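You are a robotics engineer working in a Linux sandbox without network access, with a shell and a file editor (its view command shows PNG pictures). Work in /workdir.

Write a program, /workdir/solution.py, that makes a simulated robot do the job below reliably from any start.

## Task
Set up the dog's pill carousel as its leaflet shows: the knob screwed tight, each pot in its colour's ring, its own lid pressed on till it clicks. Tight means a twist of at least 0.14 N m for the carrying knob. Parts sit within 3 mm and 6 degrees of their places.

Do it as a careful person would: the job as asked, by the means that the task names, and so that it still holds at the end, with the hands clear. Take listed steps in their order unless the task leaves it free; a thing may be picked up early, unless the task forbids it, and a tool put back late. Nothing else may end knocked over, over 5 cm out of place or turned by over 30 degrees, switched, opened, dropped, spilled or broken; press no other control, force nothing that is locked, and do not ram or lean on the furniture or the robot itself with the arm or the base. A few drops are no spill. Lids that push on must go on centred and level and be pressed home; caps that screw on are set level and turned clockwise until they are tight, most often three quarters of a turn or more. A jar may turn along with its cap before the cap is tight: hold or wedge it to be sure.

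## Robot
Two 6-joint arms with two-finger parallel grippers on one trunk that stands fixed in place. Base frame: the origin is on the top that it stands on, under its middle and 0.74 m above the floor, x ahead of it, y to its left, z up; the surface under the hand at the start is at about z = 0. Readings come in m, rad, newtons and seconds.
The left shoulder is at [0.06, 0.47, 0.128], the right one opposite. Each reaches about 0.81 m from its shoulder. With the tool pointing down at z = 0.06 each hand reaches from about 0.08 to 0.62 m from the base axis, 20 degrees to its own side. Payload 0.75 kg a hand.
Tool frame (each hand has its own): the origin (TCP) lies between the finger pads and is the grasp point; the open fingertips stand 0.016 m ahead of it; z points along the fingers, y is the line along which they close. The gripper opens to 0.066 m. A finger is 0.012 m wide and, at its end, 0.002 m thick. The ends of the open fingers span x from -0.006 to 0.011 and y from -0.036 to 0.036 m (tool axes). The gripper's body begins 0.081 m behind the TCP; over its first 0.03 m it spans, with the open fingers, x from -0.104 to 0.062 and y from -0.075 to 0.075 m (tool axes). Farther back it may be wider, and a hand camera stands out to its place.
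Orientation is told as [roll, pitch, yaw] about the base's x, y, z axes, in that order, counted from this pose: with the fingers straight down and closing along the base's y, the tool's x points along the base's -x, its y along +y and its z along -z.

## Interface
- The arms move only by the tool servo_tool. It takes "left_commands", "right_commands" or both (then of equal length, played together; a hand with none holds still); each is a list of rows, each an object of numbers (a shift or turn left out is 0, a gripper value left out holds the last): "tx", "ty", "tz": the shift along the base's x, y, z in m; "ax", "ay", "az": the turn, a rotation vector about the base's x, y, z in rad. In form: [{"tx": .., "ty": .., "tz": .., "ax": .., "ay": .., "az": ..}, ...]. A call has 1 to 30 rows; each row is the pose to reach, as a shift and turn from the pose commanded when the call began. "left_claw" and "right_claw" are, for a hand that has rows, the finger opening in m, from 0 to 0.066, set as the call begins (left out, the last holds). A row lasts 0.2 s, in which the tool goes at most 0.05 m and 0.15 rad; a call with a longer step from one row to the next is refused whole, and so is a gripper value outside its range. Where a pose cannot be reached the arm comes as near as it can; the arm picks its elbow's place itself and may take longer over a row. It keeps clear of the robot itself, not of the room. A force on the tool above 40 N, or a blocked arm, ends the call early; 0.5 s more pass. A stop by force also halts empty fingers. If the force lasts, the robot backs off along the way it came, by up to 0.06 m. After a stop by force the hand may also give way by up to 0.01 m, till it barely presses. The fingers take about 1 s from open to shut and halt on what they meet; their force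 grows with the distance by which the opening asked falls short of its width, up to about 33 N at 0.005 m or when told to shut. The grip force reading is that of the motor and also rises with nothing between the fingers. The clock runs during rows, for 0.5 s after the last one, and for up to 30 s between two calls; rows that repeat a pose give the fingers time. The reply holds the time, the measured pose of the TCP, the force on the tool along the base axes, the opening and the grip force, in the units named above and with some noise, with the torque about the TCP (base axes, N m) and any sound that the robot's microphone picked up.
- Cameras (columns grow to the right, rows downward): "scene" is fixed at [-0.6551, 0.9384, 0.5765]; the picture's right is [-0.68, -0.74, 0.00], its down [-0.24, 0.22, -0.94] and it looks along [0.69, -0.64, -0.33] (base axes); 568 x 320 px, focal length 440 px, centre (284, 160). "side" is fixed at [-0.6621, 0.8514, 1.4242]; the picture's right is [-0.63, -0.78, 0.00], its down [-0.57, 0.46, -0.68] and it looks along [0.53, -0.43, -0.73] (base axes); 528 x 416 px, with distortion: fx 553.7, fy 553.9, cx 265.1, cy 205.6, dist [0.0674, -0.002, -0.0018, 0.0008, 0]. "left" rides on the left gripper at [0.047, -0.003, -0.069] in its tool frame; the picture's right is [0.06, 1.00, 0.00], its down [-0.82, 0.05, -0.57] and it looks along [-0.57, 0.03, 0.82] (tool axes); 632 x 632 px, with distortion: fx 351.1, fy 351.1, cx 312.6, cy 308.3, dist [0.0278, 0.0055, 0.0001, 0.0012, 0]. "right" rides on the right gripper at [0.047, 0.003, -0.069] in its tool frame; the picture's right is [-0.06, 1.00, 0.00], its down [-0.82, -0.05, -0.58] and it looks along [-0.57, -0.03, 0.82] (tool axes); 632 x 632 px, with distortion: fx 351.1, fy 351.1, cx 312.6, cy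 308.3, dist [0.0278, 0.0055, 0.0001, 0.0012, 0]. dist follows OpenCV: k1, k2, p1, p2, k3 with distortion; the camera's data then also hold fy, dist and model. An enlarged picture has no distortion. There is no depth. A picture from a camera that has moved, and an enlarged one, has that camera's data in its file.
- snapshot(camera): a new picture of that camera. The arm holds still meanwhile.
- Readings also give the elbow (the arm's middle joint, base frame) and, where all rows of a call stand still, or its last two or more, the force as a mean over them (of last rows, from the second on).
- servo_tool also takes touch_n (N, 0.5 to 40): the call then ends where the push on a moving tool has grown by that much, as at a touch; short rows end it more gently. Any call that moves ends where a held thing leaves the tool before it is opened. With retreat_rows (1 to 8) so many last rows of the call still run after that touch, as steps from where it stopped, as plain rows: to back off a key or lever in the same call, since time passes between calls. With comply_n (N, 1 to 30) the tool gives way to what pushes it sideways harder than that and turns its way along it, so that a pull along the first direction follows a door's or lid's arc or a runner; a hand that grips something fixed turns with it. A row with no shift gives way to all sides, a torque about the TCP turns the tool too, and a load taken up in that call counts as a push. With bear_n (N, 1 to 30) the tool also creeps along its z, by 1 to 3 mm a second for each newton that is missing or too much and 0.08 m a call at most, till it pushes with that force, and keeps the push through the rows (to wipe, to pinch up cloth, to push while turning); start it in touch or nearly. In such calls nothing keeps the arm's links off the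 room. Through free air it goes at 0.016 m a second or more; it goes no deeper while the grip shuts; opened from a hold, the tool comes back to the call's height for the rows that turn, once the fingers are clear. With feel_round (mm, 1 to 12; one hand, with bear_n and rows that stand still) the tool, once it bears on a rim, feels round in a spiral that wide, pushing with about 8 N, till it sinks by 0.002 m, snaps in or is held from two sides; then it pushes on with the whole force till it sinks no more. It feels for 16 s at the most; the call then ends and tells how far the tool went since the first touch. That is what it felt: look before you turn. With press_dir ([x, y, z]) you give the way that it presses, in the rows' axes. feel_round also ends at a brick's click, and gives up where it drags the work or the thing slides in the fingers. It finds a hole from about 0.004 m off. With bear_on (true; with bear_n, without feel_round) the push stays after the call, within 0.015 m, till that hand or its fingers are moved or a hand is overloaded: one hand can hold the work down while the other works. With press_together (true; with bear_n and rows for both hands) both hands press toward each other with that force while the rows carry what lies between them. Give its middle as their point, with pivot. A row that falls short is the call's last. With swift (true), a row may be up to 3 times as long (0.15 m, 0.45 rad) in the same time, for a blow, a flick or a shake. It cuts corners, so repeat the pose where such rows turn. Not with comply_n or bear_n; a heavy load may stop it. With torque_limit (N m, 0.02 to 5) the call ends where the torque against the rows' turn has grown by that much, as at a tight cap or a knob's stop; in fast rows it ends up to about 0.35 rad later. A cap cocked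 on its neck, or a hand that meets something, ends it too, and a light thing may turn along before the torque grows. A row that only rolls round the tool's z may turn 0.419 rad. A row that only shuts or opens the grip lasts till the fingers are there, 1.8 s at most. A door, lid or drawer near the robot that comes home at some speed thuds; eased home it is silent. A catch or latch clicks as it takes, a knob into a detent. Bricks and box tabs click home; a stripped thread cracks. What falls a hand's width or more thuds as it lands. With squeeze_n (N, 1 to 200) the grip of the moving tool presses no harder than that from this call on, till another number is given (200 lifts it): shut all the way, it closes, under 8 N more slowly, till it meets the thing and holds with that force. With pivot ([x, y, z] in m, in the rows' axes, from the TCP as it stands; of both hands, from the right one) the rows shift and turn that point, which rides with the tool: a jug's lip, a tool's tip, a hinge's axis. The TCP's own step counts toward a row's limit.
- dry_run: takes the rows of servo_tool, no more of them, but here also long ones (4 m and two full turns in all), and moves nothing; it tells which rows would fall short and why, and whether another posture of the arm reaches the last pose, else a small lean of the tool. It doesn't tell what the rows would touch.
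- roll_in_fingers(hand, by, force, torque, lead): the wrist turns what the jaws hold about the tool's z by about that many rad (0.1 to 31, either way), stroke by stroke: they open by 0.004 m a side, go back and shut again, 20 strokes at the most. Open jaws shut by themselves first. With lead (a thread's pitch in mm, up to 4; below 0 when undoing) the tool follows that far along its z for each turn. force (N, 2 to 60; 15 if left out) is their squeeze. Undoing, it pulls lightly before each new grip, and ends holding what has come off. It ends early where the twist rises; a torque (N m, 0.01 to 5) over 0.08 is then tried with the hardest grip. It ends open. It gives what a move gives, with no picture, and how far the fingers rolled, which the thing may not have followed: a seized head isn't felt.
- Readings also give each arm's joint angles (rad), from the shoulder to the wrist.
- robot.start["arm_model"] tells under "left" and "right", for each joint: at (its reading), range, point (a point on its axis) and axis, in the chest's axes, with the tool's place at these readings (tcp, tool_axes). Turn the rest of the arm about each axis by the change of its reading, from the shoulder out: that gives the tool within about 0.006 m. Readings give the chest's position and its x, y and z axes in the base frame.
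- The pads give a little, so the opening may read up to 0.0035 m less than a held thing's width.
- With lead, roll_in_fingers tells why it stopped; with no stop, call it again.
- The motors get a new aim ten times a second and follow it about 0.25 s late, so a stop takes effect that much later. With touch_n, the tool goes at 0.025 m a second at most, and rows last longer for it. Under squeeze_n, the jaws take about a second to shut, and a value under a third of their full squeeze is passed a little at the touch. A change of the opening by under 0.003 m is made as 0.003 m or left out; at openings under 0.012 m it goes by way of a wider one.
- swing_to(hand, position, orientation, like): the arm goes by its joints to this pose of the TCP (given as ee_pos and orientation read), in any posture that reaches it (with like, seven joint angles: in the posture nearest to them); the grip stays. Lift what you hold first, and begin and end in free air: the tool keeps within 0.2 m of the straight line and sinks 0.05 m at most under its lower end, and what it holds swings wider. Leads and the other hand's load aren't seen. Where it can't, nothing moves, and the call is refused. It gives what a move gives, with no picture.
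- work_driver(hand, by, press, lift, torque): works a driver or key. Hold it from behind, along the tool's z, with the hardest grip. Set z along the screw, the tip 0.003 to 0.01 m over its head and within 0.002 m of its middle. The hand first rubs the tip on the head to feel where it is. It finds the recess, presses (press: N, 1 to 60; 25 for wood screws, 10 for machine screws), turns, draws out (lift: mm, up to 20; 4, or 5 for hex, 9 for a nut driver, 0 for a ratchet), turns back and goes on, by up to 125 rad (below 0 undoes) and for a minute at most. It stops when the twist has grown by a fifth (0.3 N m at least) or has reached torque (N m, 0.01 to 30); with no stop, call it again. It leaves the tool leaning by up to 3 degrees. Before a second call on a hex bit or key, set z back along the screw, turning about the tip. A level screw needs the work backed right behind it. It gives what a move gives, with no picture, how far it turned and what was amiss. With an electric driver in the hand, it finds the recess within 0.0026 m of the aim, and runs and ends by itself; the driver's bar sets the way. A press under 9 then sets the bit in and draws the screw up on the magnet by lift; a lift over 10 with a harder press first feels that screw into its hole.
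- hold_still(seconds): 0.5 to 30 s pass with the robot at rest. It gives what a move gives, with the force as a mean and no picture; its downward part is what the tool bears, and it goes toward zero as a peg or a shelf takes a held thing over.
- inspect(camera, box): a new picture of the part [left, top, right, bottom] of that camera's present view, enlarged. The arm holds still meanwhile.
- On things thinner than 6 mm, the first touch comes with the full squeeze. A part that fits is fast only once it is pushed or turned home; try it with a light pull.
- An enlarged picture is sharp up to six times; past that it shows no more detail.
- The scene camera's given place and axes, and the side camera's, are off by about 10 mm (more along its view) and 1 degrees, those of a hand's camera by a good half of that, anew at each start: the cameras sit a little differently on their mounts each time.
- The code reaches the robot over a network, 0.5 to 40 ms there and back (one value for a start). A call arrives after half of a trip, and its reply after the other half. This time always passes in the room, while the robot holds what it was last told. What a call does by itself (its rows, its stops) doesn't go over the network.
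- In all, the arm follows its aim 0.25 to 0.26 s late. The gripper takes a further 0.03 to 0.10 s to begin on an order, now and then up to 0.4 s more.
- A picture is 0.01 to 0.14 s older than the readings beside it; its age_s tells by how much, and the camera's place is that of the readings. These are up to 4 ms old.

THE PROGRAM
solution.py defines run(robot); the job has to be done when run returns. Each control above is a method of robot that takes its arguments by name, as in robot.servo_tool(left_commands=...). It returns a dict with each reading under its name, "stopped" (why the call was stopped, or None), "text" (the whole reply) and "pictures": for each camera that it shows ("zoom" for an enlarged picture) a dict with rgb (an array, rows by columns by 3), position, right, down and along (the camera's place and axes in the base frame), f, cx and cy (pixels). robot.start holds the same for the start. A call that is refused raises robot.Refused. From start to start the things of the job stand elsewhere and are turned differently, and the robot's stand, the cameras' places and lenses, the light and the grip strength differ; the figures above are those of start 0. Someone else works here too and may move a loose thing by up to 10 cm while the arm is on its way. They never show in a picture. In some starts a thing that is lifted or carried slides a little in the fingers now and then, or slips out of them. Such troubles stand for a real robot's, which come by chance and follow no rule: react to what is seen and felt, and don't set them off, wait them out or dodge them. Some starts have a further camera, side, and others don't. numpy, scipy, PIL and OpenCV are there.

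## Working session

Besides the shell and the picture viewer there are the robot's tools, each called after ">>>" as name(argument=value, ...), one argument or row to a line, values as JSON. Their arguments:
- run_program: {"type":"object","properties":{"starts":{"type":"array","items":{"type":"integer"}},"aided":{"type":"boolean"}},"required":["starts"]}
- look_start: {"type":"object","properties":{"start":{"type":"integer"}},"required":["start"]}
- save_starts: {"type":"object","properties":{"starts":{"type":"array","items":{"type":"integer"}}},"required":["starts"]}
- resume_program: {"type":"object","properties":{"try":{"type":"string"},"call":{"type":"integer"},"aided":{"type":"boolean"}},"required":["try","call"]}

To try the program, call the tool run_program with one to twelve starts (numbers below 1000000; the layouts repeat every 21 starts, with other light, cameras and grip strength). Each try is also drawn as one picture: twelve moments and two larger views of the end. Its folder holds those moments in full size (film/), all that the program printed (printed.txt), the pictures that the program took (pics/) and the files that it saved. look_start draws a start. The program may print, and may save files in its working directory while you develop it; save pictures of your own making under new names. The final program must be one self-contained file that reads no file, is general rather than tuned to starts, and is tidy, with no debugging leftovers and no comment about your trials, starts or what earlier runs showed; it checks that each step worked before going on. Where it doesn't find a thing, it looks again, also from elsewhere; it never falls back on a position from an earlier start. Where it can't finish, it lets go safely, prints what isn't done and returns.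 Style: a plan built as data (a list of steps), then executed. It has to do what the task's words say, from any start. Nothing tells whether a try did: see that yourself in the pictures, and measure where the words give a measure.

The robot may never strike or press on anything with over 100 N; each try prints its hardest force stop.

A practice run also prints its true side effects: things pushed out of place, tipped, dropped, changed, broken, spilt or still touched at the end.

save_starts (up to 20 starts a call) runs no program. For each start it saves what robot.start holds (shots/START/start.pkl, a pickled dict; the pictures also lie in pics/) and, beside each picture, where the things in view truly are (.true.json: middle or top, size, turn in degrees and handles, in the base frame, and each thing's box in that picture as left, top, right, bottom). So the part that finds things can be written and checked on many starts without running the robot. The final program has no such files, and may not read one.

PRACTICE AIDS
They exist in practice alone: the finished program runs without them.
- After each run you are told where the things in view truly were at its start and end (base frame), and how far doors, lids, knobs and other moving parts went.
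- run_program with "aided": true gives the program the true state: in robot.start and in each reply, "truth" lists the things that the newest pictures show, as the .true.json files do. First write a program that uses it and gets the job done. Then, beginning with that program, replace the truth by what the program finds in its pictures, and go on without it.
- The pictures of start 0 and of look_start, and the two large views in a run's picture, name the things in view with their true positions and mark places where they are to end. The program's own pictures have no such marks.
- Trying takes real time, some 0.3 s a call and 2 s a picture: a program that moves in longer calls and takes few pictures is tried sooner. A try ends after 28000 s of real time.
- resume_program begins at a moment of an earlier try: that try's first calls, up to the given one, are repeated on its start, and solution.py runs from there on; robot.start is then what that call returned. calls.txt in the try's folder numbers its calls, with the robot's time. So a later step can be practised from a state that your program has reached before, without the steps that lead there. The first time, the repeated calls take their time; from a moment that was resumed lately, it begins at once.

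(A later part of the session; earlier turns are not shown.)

```bash
cd /workdir; ls; ls src dev runs; wc -l src/*.py; cat src/p1_head.py
```

```text
dev
pics
runs
shots
solution.py
src
start0
dev:
__pycache__
colstat.py
core.py
fitbase0.py
kin0.py
layouts.png
layouts.py
lib0.py
m_left.png
m_right.png
m_scene.png
m_side.png
model0.py
mont.py
parts0.py
poses0.pkl
poses0.py
show.py
stiff0.py
t.png
testcal.py
vis0.py

runs:
003_start0
004_start0
005_start12
005_start5
005_start7
005_start8
006_start7
007_start7

src:
p1_head.py
p2_vision.py
p3_arm.py
  206 src/p1_head.py
  196 src/p2_vision.py
  230 src/p3_arm.py
  632 total
"""Set up a seven-day pill carousel: screw the knob on, seat the pots, press the lids on.

The arms are soft and their readings are off by several degrees, so each arm first calibrates
itself by looking at the carousel's base. Every later grasp and insertion is then steered by
fitting the outlines of the parts, which are all solids of revolution, to the hand camera's picture.
Units are metres, radians and newtons; poses are 4 x 4 matrices.
"""
from collections import namedtuple
from dataclasses import dataclass

import cv2
import numpy as np
from scipy.optimize import least_squares
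from scipy.spatial.transform import Rotation


class Trouble(Exception):
    """A step did not go as planned."""


# ------------------------------------------------------------------------------ geometry

UP = np.array([0.0, 0.0, 1.0])
FINGERS_DOWN = np.diag([-1.0, 1.0, -1.0])
inv = np.linalg.inv
norm = np.linalg.norm


def turn(vector):
    return Rotation.from_rotvec(vector).as_matrix()


def turn_vector(matrix):
    return Rotation.from_matrix(matrix).as_rotvec()


def about(axis, angle):
    """Rotation matrices about the x (0), y (1) or z (2) axis, for any array of angles."""
    i, j = (axis + 1) % 3, (axis + 2) % 3
    matrix = np.zeros(np.shape(angle) + (3, 3))
    matrix[..., axis, axis] = 1
    matrix[..., i, i] = matrix[..., j, j] = np.cos(angle)
    matrix[..., j, i] = np.sin(angle)
    matrix[..., i, j] = -np.sin(angle)
    return matrix


def pose(position=(0, 0, 0), rotation=np.eye(3)):
    matrix = np.zeros(np.broadcast_shapes(np.shape(position)[:-1], np.shape(rotation)[:-2]) + (4, 4))
    matrix[..., :3, :3], matrix[..., :3, 3], matrix[..., 3, 3] = rotation, position, 1
    return matrix


def twist(six):
    """The pose given by a shift and a rotation vector."""
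    return pose(six[:3], turn(six[3:]))


def untwist(matrix):
    return np.concatenate([matrix[..., :3, 3], turn_vector(matrix[..., :3, :3])], -1)


def placed(matrix, points):
    return points @ np.swapaxes(matrix[..., :3, :3], -1, -2) + matrix[..., None, :3, 3]


def raised(matrix, height):
    return pose(UP * height) @ matrix


def unit(vector):
    return vector / norm(vector)


def heading(vector):
    return np.arctan2(vector[1], vector[0])


def wrap(angle):
    return (angle + np.pi) % (2 * np.pi) - np.pi


def swing(start, end):
    """The shortest rotation that takes one unit vector to another."""
    return Rotation.align_vectors([end], [start])[0].as_matrix()


def tilt(matrix):
    """How far a pose's z axis is from pointing up."""
    return np.arccos(np.clip(matrix[2, 2], -1, 1))


def hand_axes(yaw, lean):
    """Tool axes with the fingers closing level; lean > 0 draws the tips back towards the camera's side."""
    return about(2, yaw) @ about(1, lean) @ FINGERS_DOWN


# ------------------------------------------------------------------------------ the parts

COLOURS = ("red", "orange", "yellow", "green", "blue", "purple", "pink")
HUE_AND_SATURATION = {"red": (-12, 10, 0.55), "orange": (10, 35, 0.68), "yellow": (37, 70, 0.5),
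                      "green": (80, 170, 0.35), "blue": (200, 243, 0.42), "purple": (248, 300, 0.35),
                      "pink": (305, 348, 0.25)}

# A part is a list of convex pieces, each a profile of (height, radius) from its underside up.
BASE_RADIUS, BASE_TOP, RING_TOP, RING_CIRCLE, STUD_TOP = 0.106, 0.0146, 0.0267, 0.061, 0.032
DISC = [(0, 0.1047), (0.0013, BASE_RADIUS), (0.0128, BASE_RADIUS), (BASE_TOP, 0.1042)]
RING = [(BASE_TOP, 0.0218), (RING_TOP, 0.0218)]
STUD = [(BASE_TOP, 0.003), (STUD_TOP, 0.003)]
SHAPES = {
    "pot": [[(0, 0.0174), (0.0006, 0.018), (0.033, 0.018), (0.034, 0.017)]],
    "lid": [[(0, 0.021), (0.0112, 0.021), (0.0123, 0.0199)]],
    "knob": [[(0, 0.0178), (0.0096, 0.018), (0.0136, 0.014)],
             [(0.0136, 0.008), (0.0575, 0.008)],
             [(0.0575, 0.0076), (0.0634, 0.0158), (0.076, 0.0158), (0.0788, 0.013)]],
}
HEIGHT = {kind: pieces[-1][-1][0] for kind, pieces in SHAPES.items()}
RADIUS = {kind: max(r for piece in pieces for _, r in piece) for kind, pieces in SHAPES.items()}

Solid = namedtuple("Solid", "pose profile colour")


def ring_pose(colour):
    """Where a colour's ring is on the base; the days run clockwise."""
    angle = np.pi / 2 - COLOURS.index(colour) * 2 * np.pi / len(COLOURS)
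    return pose([RING_CIRCLE * np.cos(angle), RING_CIRCLE * np.sin(angle), 0])


def base_solids(where=np.eye(4)):
    return [Solid(where, DISC, "white")] + [Solid(where @ ring_pose(c), RING, c) for c in COLOURS]


def part_solids(kind, colour, where=np.eye(4)):
    return [Solid(where, profile, colour) for profile in SHAPES[kind]]


def shifted(matrix, solids):
    return [solid._replace(pose=matrix @ solid.pose) for solid in solids]


def bounds(solid):
    """Bottom, top and radius of the cylinder that encloses a solid."""
    return solid.profile[0][0], solid.profile[-1][0], max(r for _, r in solid.profile)


def rim_points(profile, count):
    angle = np.linspace(0, 2 * np.pi, count, endpoint=False)
    return np.vstack([np.c_[r * np.cos(angle), r * np.sin(angle), np.full(count, z)] for z, r in profile])


def distance_to(solid, points):
    """Signed distance of points from the cylinder that encloses a solid."""
    bottom, top, radius = bounds(solid)
    local = (points - solid.pose[:3, 3]) @ solid.pose[:3, :3]
    out = np.hypot(local[..., 0], local[..., 1]) - radius
    beyond = np.maximum(bottom - local[..., 2], local[..., 2] - top)
    return np.hypot(np.maximum(out, 0), np.maximum(beyond, 0)) + np.minimum(np.maximum(out, beyond), 0)


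def hides(solid, eye, points):
    """Which points lie behind or inside a solid's cylinder, as seen from the eye."""
    bottom, top, radius = bounds(solid)
    start = (eye - solid.pose[:3, 3]) @ solid.pose[:3, :3]
    ray = (points - eye) @ solid.pose[:3, :3] + 1e-12
    a, b = (ray[:, :2] ** 2).sum(1), ray[:, :2] @ start[:2]
    root = np.sqrt(np.maximum(b * b - a * (start[:2] @ start[:2] - radius ** 2), 0))
    ends = (np.array([[bottom], [top]]) - start[2]) / ray[:, 2]
    enter = np.maximum(np.maximum((-b - root) / a, ends.min(0)), 0)
    leave = np.minimum(np.minimum((-b + root) / a, ends.max(0)), 0.995)
    return enter < leave


# ------------------------------------------------------------------------------ the hand

OPEN = 0.066
TIP = np.array([0.0025, 0.0, 0.016])
# A finger's sections in the tool frame: z, least x, greatest x, thickness.
FINGER = [(0.016, -0.006, 0.011, 0.003), (-0.03, -0.014, 0.019, 0.02), (-0.081, -0.022, 0.027, 0.028)]
# Boxes in the tool frame: the gripper's body, the bracket behind it, the camera and the wrist.
HAND_BOXES = [((-0.035, -0.075, -0.111), (0.04, 0.075, -0.081)), ((-0.13, -0.025, -0.15), (-0.035, 0.025, -0.092)),
              ((0.035, -0.02, -0.111), (0.062, 0.02, -0.069)), ((-0.04, -0.04, -0.22), (0.04, 0.04, -0.111))]


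def finger_points(opening, side, depths=None):
    """Points on the surface of one finger (side is +1 or -1), in the tool frame."""
    z, low, high, thick = np.array(FINGER[::-1]).T
    return np.array([(x, side * (opening / 2 + y), depth)
                     for depth in (z if depths is None else depths)
                     for x in np.linspace(np.interp(depth, z, low), np.interp(depth, z, high), 3)
                     for y in (0, np.interp(depth, z, thick))])


def box_points(low, high):
    axes = [np.linspace(a, b, 2 + int((b - a) / 0.028)) for a, b in zip(low, high)]
    points = np.stack(np.meshgrid(*axes), -1).reshape(-1, 3)
    return points[(np.isclose(points, low) | np.isclose(points, high)).any(1)]


HAND_POINTS = np.vstack([box_points(*box) for box in HAND_BOXES])


def hand_points(opening):
    depths = (0.016, 0.008, 0, -0.01, -0.02, -0.03, -0.045, -0.06)
    return np.vstack([finger_points(opening, side, depths) for side in (1, -1)] + [HAND_POINTS])
```

```bash
cd /workdir; cat src/p2_vision.py
```

```text
# ------------------------------------------------------------------------------ seeing

Fit = namedtuple("Fit", "pose information support count")


class View:
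    """A hand camera's picture, sorted by colour, with the pose from which it was taken."""

    def __init__(self, picture):
        self.focal = np.array([picture["f"], picture.get("fy", picture["f"])], float)
        self.centre = np.array([picture["cx"], picture["cy"]], float)
        self.distortion = np.array(picture.get("dist", np.zeros(5)), float)
        self.image = cv2.GaussianBlur(picture["rgb"].astype(np.float32) / 255, (0, 0), 0.7)
        self.size = np.array(self.image.shape[1::-1])
        self.pose = camera_pose(picture)
        self.fingers = np.zeros(self.image.shape[:2], np.uint8)
        hue, saturation, value = cv2.split(cv2.cvtColor(self.image, cv2.COLOR_RGB2HSV))
        masks = {name: ((hue - low) % 360 < high - low) & (saturation > least) & (value > 0.1)
                 for name, (low, high, least) in HUE_AND_SATURATION.items()}
        masks["table"] = (hue > 12) & (hue < 38) & (saturation > 0.3) & ~masks["orange"]
        masks["white"] = (saturation < 0.25) & (value > 0.3)
        masks["grey"] = (saturation < 0.3) & (value > 0.06)
        self.value = value
        self.masks = {name: mask.astype(np.uint8) for name, mask in masks.items()}

    def distort(self, local):
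        """Pixels of points that are given in the camera's own frame."""
        depth = np.maximum(local[..., 2], 1e-3)
        x, y = np.clip(local[..., 0] / depth, -9, 9), np.clip(local[..., 1] / depth, -9, 9)
        k1, k2, p1, p2, k3 = self.distortion
        r2 = np.minimum(x * x + y * y, 3)
        gain = 1 + r2 * (k1 + r2 * (k2 + r2 * k3))
        bent = np.stack([x * gain + 2 * p1 * x * y + p2 * (r2 + 2 * x * x),
                         y * gain + p1 * (r2 + 2 * y * y) + 2 * p2 * x * y], -1)
        return bent * self.focal + self.centre

    def local(self, points):
        return (points - self.pose[:3, 3]) @ self.pose[:3, :3]

    def pixels(self, points):
        return self.distort(self.local(points))

    def on_plane(self, pixels, height):
        """Where the rays through the pixels meet the level plane at that height."""
        matrix = np.array([[self.focal[0], 0, self.centre[0]], [0, self.focal[1], self.centre[1]], [0, 0, 1]])
        flat = cv2.undistortPoints(np.reshape(pixels, (-1, 1, 2)).astype(float), matrix, self.distortion)[:, 0]
        rays = np.c_[flat, np.ones(len(flat))] @ self.pose[:3, :3].T
        return self.pose[:3, 3] + rays * ((height - self.pose[2, 3]) / np.minimum(rays[:, 2:], -1e-3))

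    @staticmethod
    def sample(image, pixels, outside=0):
        pixels = np.asarray(pixels, np.float32)
        flat = pixels if pixels.ndim == 3 else pixels[None]
        smooth = cv2.INTER_NEAREST if image.dtype == np.uint8 else cv2.INTER_LINEAR
        values = cv2.remap(image, flat, None, smooth, borderMode=cv2.BORDER_CONSTANT, borderValue=(outside,) * 3)
        return values if pixels.ndim == 3 else values[0]

    def shows(self, points):
        """Which points are within the picture and not behind a finger."""
        return self.sample(self.fingers, self.pixels(points), outside=1) == 0

    def shadow(self, clouds, margin=0):
        """A mask of the convex hulls of these clouds of points."""
        mask = np.zeros(self.image.shape[:2], np.uint8)
        for cloud in clouds:
            local = self.local(cloud)
            local = local[local[:, 2] > 0.004]
            if len(local) > 2:
                cv2.fillConvexPoly(mask, cv2.convexHull(self.distort(local).round().astype(np.int32)), 1)
        return cv2.dilate(mask, round_kernel(margin)) if margin else mask

    def silhouette(self, solids, margin=0):
        return self.shadow([placed(s.pose, rim_points(s.profile, 32)) for s in solids], margin)

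    def outline(self, solid):
        """Points along a solid's outline, with their outward normals in the picture."""
        points = placed(solid.pose, rim_points(solid.profile, 120))
        local = self.local(points)
        ahead = local[:, 2] > 0.01
        if ahead.sum() < 30:
            return np.zeros((0, 3)), np.zeros((0, 2))
        points, flat = points[ahead], local[ahead, :2] / local[ahead, 2:] * self.focal
        hull = cv2.convexHull(flat.astype(np.float32), returnPoints=False)[:, 0]
        hull = np.r_[hull, hull[0]]
        length = np.r_[0, np.cumsum(norm(np.diff(flat[hull], axis=0), axis=1))]
        count = int(np.clip(length[-1] / 3, 24, 600))
        along = (np.arange(count) + 0.5) * length[-1] / count
        k = np.searchsorted(length, along) - 1
        share = ((along - length[k]) / (length[k + 1] - length[k]))[:, None]
        first, second = points[hull[k]], points[hull[k + 1]]
        tangent = self.pixels(second) - self.pixels(first)
        normal = np.c_[tangent[:, 1], -tangent[:, 0]] / np.maximum(norm(tangent, axis=1), 1e-9)[:, None]
        return first * (1 - share) + second * share, normal

    def edges(self, pixels, normals, colour, reach):
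        """Along each normal, the nearest edge that has this colour (None: any) on its inner side only."""
        steps = np.arange(-reach - 4, reach + 4.01, 0.5)
        lines = pixels[:, None] + normals[:, None] * steps[None, :, None]
        shade = self.sample(self.image, lines)
        slope = np.pad(norm(shade[:, 2:] - shade[:, :-2], axis=2), ((0, 0), (1, 1)))
        hidden = self.sample(self.fingers, lines, outside=1)
        i = np.arange(8, len(steps) - 8)
        good = slope[:, i] >= np.maximum.reduce([slope[:, i + k] for k in range(-4, 5)])
        good &= (slope[:, i] > 0.025) & (hidden[:, i - 4] + hidden[:, i + 6] == 0)
        if colour is not None:
            inner = self.sample(self.masks[colour], lines)
            outer = 1 - inner if colour in COLOURS else self.sample(self.masks["table"], lines)
            good &= (inner[:, i - 3] + inner[:, i - 5] > 0) & (outer[:, i + 4] + outer[:, i + 6] == 2)
        rows = np.arange(len(pixels))
        best = np.where(good, np.abs(steps[i]), np.inf).argmin(1)
        before, peak, after = (slope[rows, i[best] + k] for k in (-1, 0, 1))
        offset = steps[i[best]] + 0.25 * (before - after) / np.minimum(before - 2 * peak + after, -1e-9)
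        return pixels + normals * offset[:, None], good[rows, best]

    def match(self, solids, others, reach):
        """Pair the visible outline points of the solids with edges; also tells how many were visible."""
        pairs, count = [(np.zeros((0, 3)), np.zeros((0, 2)), np.zeros((0, 2)))], 0
        for solid in solids:
            points, normals = self.outline(solid)
            if not len(points):
                continue
            pixels = self.pixels(points)
            seen = self.sample(self.fingers, pixels + 3 * normals, outside=1) == 0
            behind = points + (points - self.pose[:3, 3]) * 2
            for other in solids + others:
                if other is not solid and other.profile is not DISC:
                    alike = other.colour == solid.colour
                    seen &= ~hides(other, self.pose[:3, 3], behind if alike else points)
            if seen.any():
                edge, found = self.edges(pixels[seen], normals[seen], solid.colour, reach)
                pairs.append((points[seen][found], normals[seen][found], edge[found]))
                count += seen.sum()
        return [np.vstack(column) for column in zip(*pairs)] + [count]

    def fit(self, solids, guess, doubt, search, others=()):
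        """Move a body (solids in its own frame) from the guess until its outline lies on the picture's edges.

        doubt holds the guess's standard deviations along and about the body's axes, search is how far
        away (m) edges are first looked for, and others are known solids that may hide the body.
        """
        where, weight = guess, np.asarray(doubt, float) ** -2
        first = np.clip(search * self.focal[0] / norm(self.local(guess[:3, 3])), 2, 60)
        reaches = [first] + [r for r in (40, 27, 18, 12, 8, 5, 3) if r <= first] + [2, 2]
        for reach in reaches:
            points, normals, edges, count = self.match(shifted(where, solids), list(others), round(reach))
            if len(points) < 6:
                return Fit(guess, np.zeros((6, 6)), 0.0, count)
            points, scale = placed(inv(where), points), max(0.3, reach / 4)
            for _ in range(5):
                local = self.local(placed(where, points))
                miss = ((self.distort(local) - edges) * normals).sum(1)
                pull = normals * self.focal
                pull = np.c_[pull, -(pull * local[:, :2]).sum(1) / local[:, 2]] / local[:, 2:]
                pull = pull @ self.pose[:3, :3].T @ where[:3, :3]
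                jacobian = np.c_[pull, np.cross(points, pull)]
                weighted = jacobian.T / (4 * (scale ** 2 + miss ** 2))
                information = weighted @ jacobian
                slope = weighted @ miss + weight * untwist(inv(guess) @ where)
                where = where @ twist(-np.linalg.solve(information + np.diag(weight), slope))
        return Fit(where, information, (np.abs(miss) < 1).sum() / count, count)

    def search_base(self):
        """The level pose at which the pattern of seven coloured rings best matches the picture."""
        cell, pad = 0.004, 16
        xs, ys = np.arange(-0.1, 0.7, cell), np.arange(-0.5, 0.5, cell)
        pixels = self.pixels(np.stack(np.meshgrid(xs, ys, [(BASE_TOP + RING_TOP) / 2]), -1)[:, :, 0])
        spot, disc = (round_kernel(round(r / cell)).astype(np.float32) for r in (0.024, BASE_RADIUS))
        band = round_kernel(round(0.14 / cell)).astype(np.float32) - np.pad(disc, round(0.14 / cell) - len(disc) // 2)

        def share(name, kernel):
            return cv2.filter2D(self.sample(self.masks[name], pixels).astype(np.float32), -1, kernel / kernel.sum())

        maps = {colour: np.pad(np.minimum(share(colour, spot), 0.45), pad) for colour in COLOURS}
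        on_table = np.minimum(share("table", band) / 0.3, 1) * (share("table", disc) < 0.25)
        best = (-1, None)
        for yaw in np.arange(0, 2 * np.pi, 0.07):
            score = 0
            for colour, found in maps.items():
                j, i = pad + np.round(about(2, yaw) @ ring_pose(colour)[:3, 3] / cell).astype(int)[:2]
                score = score + found[i:i + len(ys), j:j + len(xs)]
            score = score * on_table
            i, j = np.unravel_index(score.argmax(), score.shape)
            if score[i, j] > best[0]:
                best = (score[i, j], pose([xs[j], ys[i], 0], about(2, yaw)))
        return best[1] if best[0] > 0.8 else None


def round_kernel(radius):
    return cv2.getStructuringElement(cv2.MORPH_ELLIPSE, (2 * radius + 1, 2 * radius + 1))


def camera_pose(picture):
    axes = np.c_[picture["right"], picture["down"], picture["along"]]
    return pose(picture["position"], Rotation.from_matrix(axes).as_matrix())
```

```bash
cd /workdir; cat src/p3_arm.py; cat dev/core.py dev/show.py dev/testcal.py
```

```text
# ------------------------------------------------------------------------------ the arms

ROW_KEYS = ("tx", "ty", "tz", "ax", "ay", "az")
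MOST_ROWS = 30
# Joint ranges used in planning; shoulder and elbow are counted from the stretched, upright arm.
JOINT_LOW = np.array([-2.9, -1.2, 0.22, -2.2, 0.25, -2.95])
JOINT_HIGH = np.array([2.9, 1.38, 2.82, 2.2, 2.14, 2.95])
# An arm's errors: six joint offsets, the camera's shift and turn on its mount, three sag factors.
ERROR_MEAN = np.r_[np.zeros(12), 0.005, 0.005, 0.004]
ERROR_DOUBT = np.r_[0.025, 0.012, 0.015, 0.04, 0.04, 0.04, 0.004, 0.004, 0.008, 0.008, 0.008, 0.008, 0.008, 0.004, 0.003]


class Arm:
    """One arm. Poses and joint angles are true ones, corrected for the arm's errors, unless called read."""

    def __init__(self, robot, side):
        self.robot, self.side, self.reply = robot, side, robot.start
        model = robot.start["arm_model"][side]
        shoulder, elbow, wrist = (np.array(model["point"][k]) for k in (1, 3, 5))
        self.shoulder = shoulder + robot.start["chest position"]
        self.lengths = norm(elbow - shoulder), norm(wrist - elbow), norm(model["tcp"] - wrist)
        self.inward = -np.sign(self.shoulder[1])
        self.mount = inv(self.read_pose()) @ camera_pose(robot.start["pictures"][side])
        self.errors = ERROR_MEAN.copy()
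        self.calibrated = False
        self.opening = OPEN
        # Friction gives each joint a dead band; slack is where the command lies within it.
        self.band = np.array([0.007, 0.01, 0.009, 0.007, 0.005, 0.007])
        self.slack = np.zeros(6)

    # ---- kinematics

    def links(self, q):
        """Axes of the upper arm, forearm, wrist and tool; the z axis of each points along it."""
        upper = about(2, q[..., 0]) @ about(1, q[..., 1])
        fore = upper @ about(1, q[..., 2])
        wrist = fore @ about(2, q[..., 3]) @ about(1, q[..., 4])
        return upper, fore, wrist, wrist @ about(2, q[..., 5])

    def forward(self, q):
        upper, fore, _, tool = self.links(q)
        return pose(self.shoulder + sum(link[..., 2] * size for link, size in zip((upper, fore, tool), self.lengths)), tool)

    def inverse(self, tool):
        """Joint angles for tool poses, with the elbow up; a pose too far away gives a stretched elbow."""
        upper, fore, hand = self.lengths
        wrist = tool[..., :3, 3] - tool[..., :3, 2] * hand - self.shoulder
        waist = np.arctan2(wrist[..., 1], wrist[..., 0])
        elbow = np.arccos(np.clip(((wrist ** 2).sum(-1) - upper ** 2 - fore ** 2) / (2 * upper * fore), -1, 1))
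        shoulder = (np.arctan2(np.hypot(wrist[..., 0], wrist[..., 1]), wrist[..., 2])
                    - np.arctan2(fore * np.sin(elbow), upper + fore * np.cos(elbow)))
        rest = np.swapaxes(about(2, waist) @ about(1, shoulder + elbow), -1, -2) @ tool[..., :3, :3]
        return np.stack([waist, shoulder, elbow, np.arctan2(rest[..., 1, 2], rest[..., 0, 2]),
                         np.arccos(np.clip(rest[..., 2, 2], -1, 1)), np.arctan2(rest[..., 2, 1], -rest[..., 2, 0])], -1)

    def reaches(self, tool):
        q = self.inverse(tool) - self.errors[:6]
        return ((q > JOINT_LOW) & (q < JOINT_HIGH)).all(-1)

    def correction(self, q, errors):
        """What has to be added to joint readings: their offsets and the sag under the arm's weight."""
        upper, fore, wrist, tool = self.links(q)
        hand = np.cross(tool[..., 2], -UP)
        sag = np.zeros(q.shape)
        sag[..., 2] = errors[12] * ((np.cross(fore[..., 2], -UP) + 0.2 * hand) * upper[..., 1]).sum(-1)
        sag[..., 3] = errors[13] * (hand * fore[..., 2]).sum(-1)
        sag[..., 4] = errors[14] * (hand * wrist[..., 1]).sum(-1)
        return errors[:6] + sag

    def true_camera(self, read_q, errors):
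        return self.forward(read_q + self.correction(read_q, errors)) @ self.mount @ twist(errors[6:12])

    def read_pose(self):
        rotation = Rotation.from_euler("xyz", self.reply[f"{self.side}_orientation"]).as_matrix()
        return pose(self.reply[f"{self.side}_ee_pos"], rotation @ FINGERS_DOWN)

    @property
    def read_q(self):
        return self.inverse(self.read_pose())

    @property
    def q(self):
        return self.read_q + self.correction(self.read_q, self.errors)

    @property
    def pose(self):
        return self.forward(self.q)

    @property
    def camera(self):
        """The camera's pose in the tool frame."""
        return self.mount @ twist(self.errors[6:12])

    @property
    def width(self):
        return self.reply[f"{self.side}_grip_width"]

    # ---- looking

    def look(self):
        """A picture from this hand, with the fingers masked; view.tool is the tool's pose at that moment."""
        view = View(self.robot.snapshot(camera=self.side)["pictures"][self.side])
        view.read_q = self.inverse(view.pose @ inv(self.mount))
        view.pose = self.true_camera(view.read_q, self.errors)
        view.tool = view.pose @ inv(self.camera)
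        depths = np.linspace(FINGER[0][0], FINGER[-1][0], 12)
        fingers = [placed(view.tool, finger_points(self.width, side, depths)) for side in (1, -1)]
        view.fingers = view.shadow(fingers, 4 if self.calibrated else 12)
        return view

    # ---- moving

    def servo(self, commands, **options):
        """Play joint commands, given as readings, in one call; they count from the present command."""
        start = self.forward(self.read_q + self.slack)
        goals = self.forward(np.asarray(commands))
        steps = np.c_[goals[:, :3, 3] - start[:3, 3], turn_vector(goals[:, :3, :3] @ start[:3, :3].T)]
        options[f"{self.side}_commands"] = [dict(zip(ROW_KEYS, map(float, step))) for step in steps]
        self.reply = self.robot.servo_tool(**options)
        return self.reply

    def spaced(self, path, step):
        """Evenly spaced joint positions along a path, at most step (m) and three times that (rad) apart."""
        fine = np.vstack([np.linspace(a, b, 8, endpoint=False) for a, b in zip(path, path[1:])] + [path[-1:]])
        tools = self.forward(fine)
        moves = untwist(inv(tools[:-1]) @ tools[1:])
        length = np.r_[0, np.cumsum(np.maximum(norm(moves[:, :3], axis=1), norm(moves[:, 3:], axis=1) / 3) + 1e-9)]
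        marks = np.linspace(0, length[-1], int(np.ceil(length[-1] / step)) + 1)
        return np.stack([np.interp(marks, length, joint) for joint in fine.T], -1)

    def follow(self, path, step=0.032, learn=False):
        """Go through true joint positions, leading each joint by its dead band in the way it has to go."""
        path = np.atleast_2d(path)
        path = self.spaced(np.vstack([self.read_q, path - self.correction(path, self.errors)]), step)
        fine = np.array([6, 6, 8, 15, 15, 30]) * 1e-4
        ways, anchor, way = [], path[0].copy(), np.zeros(6)
        for q in path[1:]:
            moving = np.abs(q - anchor) > fine
            way, anchor = np.where(moving, np.sign(q - anchor), way), np.where(moving, q, anchor)
            ways.append(way)
        commands = path[1:] + self.band * np.array(ways)
        self.play(np.vstack([commands, commands[-1:]]))
        slack = commands[-1] - self.read_q
        if learn:
            self.band = np.where(way != 0, np.clip((way * slack + self.band) / 2, 0.002, 0.03), self.band)
        slid = (way != 0) & (learn | (way * (self.read_q - path[0]) > 0.003))
        self.slack = np.where(slid, way * self.band, np.clip(slack, -self.band, self.band))

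    def play(self, commands):
        """Send joint commands in as many calls as they need, with no row longer than is allowed."""
        rows = [self.read_q + self.slack]
        for command in commands:
            rows.extend(self.spaced(np.array([rows[-1], command]), 0.045)[1:])
        for first in range(1, len(rows), MOST_ROWS):
            chunk = rows[first:first + MOST_ROWS]
            stopped = self.servo(chunk)["stopped"]
            self.slack = np.zeros(6) if stopped else chunk[-1] - self.read_q
            if stopped:
                raise Trouble(f"the {self.side} arm was stopped: {stopped}")

    def miss(self, goal):
        """How far the fingertips are from where they are to be; a turn counts with a lever of 5 cm."""
        error = untwist(inv(goal @ pose(TIP)) @ self.pose @ pose(TIP))
        return max(norm(error[:3]), 0.05 * norm(error[3:5]))

    def settle(self, goal, within, tries=6):
        """Correct the tool's pose in free air until it is that near the goal; tells whether it got there."""
        for _ in range(tries):
            if self.miss(goal) < within:
                return True
            self.follow(self.inverse(goal), learn=self.miss(goal) < 0.015)
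        return self.miss(goal) < within

    def slide(self, goal, step=0.01, learn=False):
        """Move the tool along a straight line."""
        start = self.pose
        shift, rotation = goal[:3, 3] - start[:3, 3], turn_vector(goal[:3, :3] @ start[:3, :3].T)
        shares = np.linspace(0, 1, 3 + int(norm(shift) / 0.01 + norm(rotation) / 0.05))[1:, None]
        tools = pose(start[:3, 3] + shares * shift, turn(shares * rotation) @ start[:3, :3])
        self.follow(self.inverse(tools), step, learn)

    def claw(self, opening, **options):
        """Set the fingers' opening, with the arm at rest, and wait until they are there."""
        self.opening = float(opening)
        rest = [self.read_q] * 4
        self.servo(rest, **{f"{self.side}_claw": self.opening}, **options)
        self.slack = np.zeros(6)


def solve_errors(arm, sightings):
    """The arm's errors that best explain its sightings of the base, each (read joints, base as seen, weights).

    The base may have been moved between two sightings, so breaks in the series are tried as well.
    Returns the errors, the base's last pose and the mean squared misfit.
    """
    joints, seen, weights = (np.array(column) for column in zip(*sightings))

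    def solve(breaks, errors):
        period = np.searchsorted(sorted(breaks), np.arange(len(seen)), side="right")
        found = arm.true_camera(joints, errors) @ seen
        rough = np.array([found[period == k][0] for k in range(len(breaks) + 1)])
        start = np.r_[errors, np.c_[rough[:, :2, 3], np.arctan2(rough[:, 1, 0], rough[:, 0, 0])].ravel()]

        def bases(x):
            flat = x[len(errors):].reshape(-1, 3)
            return pose(flat * [1, 1, 0], about(2, flat[:, 2]))

        def misfit(x):
            gaps = untwist(inv(arm.true_camera(joints, x[:len(errors)]) @ seen) @ bases(x)[period])
            return np.r_[(weights @ gaps[..., None]).ravel(), (x[:len(errors)] - ERROR_MEAN) / ERROR_DOUBT]

        best = least_squares(misfit, start, x_scale=0.01, loss="soft_l1", f_scale=2, max_nfev=30)
        return best.cost + 15 * len(breaks), best.x[:len(errors)], bases(best.x)[-1], breaks, np.mean(best.fun ** 2)

    best = solve([], arm.errors)
    while best[4] > 1 and len(best[3]) < min(2, len(seen) - 1):
        other = min((solve(best[3] + [k], ERROR_MEAN) for k in range(1, len(seen)) if k not in best[3]),
                    key=lambda solution: solution[0])
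        if other[0] >= best[0]:
            break
        best = other
    return best[1], best[2], best[4]


def sighting(view, fit):
    """What solve_errors needs to know about one fit of the base."""
    spread = inv(fit.information + np.eye(6)) + np.diag([2e-4] * 3 + [1e-3] * 3) ** 2
    return view.read_q, inv(view.pose) @ fit.pose, np.linalg.cholesky(inv(spread)).T


import glob
for _f in sorted(glob.glob('/workdir/src/p*.py')): exec(compile(open(_f).read(),_f,'exec'))
np.set_printoptions(linewidth=200,suppress=True)
import numpy as np,cv2,pickle,sys
def sheet(ims,out='/workdir/dev/t.png',cols=4,size=480,labels=None):
    t=[]
    for i,im in enumerate(ims):
        k=size/max(im.shape[:2]); im=cv2.resize(np.ascontiguousarray(im),None,fx=k,fy=k,interpolation=cv2.INTER_AREA)
        if im.ndim==2: im=np.dstack([im]*3)
        im=cv2.copyMakeBorder(im[:,:,::-1],0,size-im.shape[0],0,size-im.shape[1],0)
        cv2.putText(im,str(labels[i] if labels else i),(4,16),0,.5,(255,255,0),1,cv2.LINE_AA); t.append(im)
    cols=min(cols,len(t))
    while len(t)%cols: t.append(t[0]*0)
    cv2.imwrite(out,np.vstack([np.hstack(t[i:i+cols]) for i in range(0,len(t),cols)]))
from core import *
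import pickle,time
class Fake:
    def snapshot(s,camera): return {'pictures':{camera:s.pic}}
for s in(5,7,12,8):
    st,log=pickle.load(open(f'../runs/005_start{s}/log.pkl','rb')); r=Fake(); r.start=st
    for side in('right','left'):
        arm=Arm(r,side); S=[]; sup=[]; t=time.time()
        for l in [l for l in log if l['side']==side]:
            r.pic=l['pic']; v=arm.look(); g=v.search_base()
            if g is None: print('none'); continue
            f=v.fit(base_solids(),g,[.02]*3+[.1]*3,.02); sup.append(f.support); S.append(sighting(v,f))
        t=(time.time()-t)/len(S); t0=time.time()
        e,b,m=solve_errors(arm,S); t0=time.time()-t0
        print(s,side,np.percentile(sup,[0,50]).round(2),round(t,2),round(t0,2),round(m,2),np.degrees(e[:6]).round(1),(e[6:9]*1000).round(1),np.degrees(e[9:]).round(2))
        for sub in(S[:7],S[12:19]):
            e2,b2,m2=solve_errors(arm,sub); print('    ',round(m2,2),np.degrees((e2-e)[:6]).round(1),((e2-e)[6:9]*1000).round(1),np.degrees((e2-e)[9:]).round(2))
```

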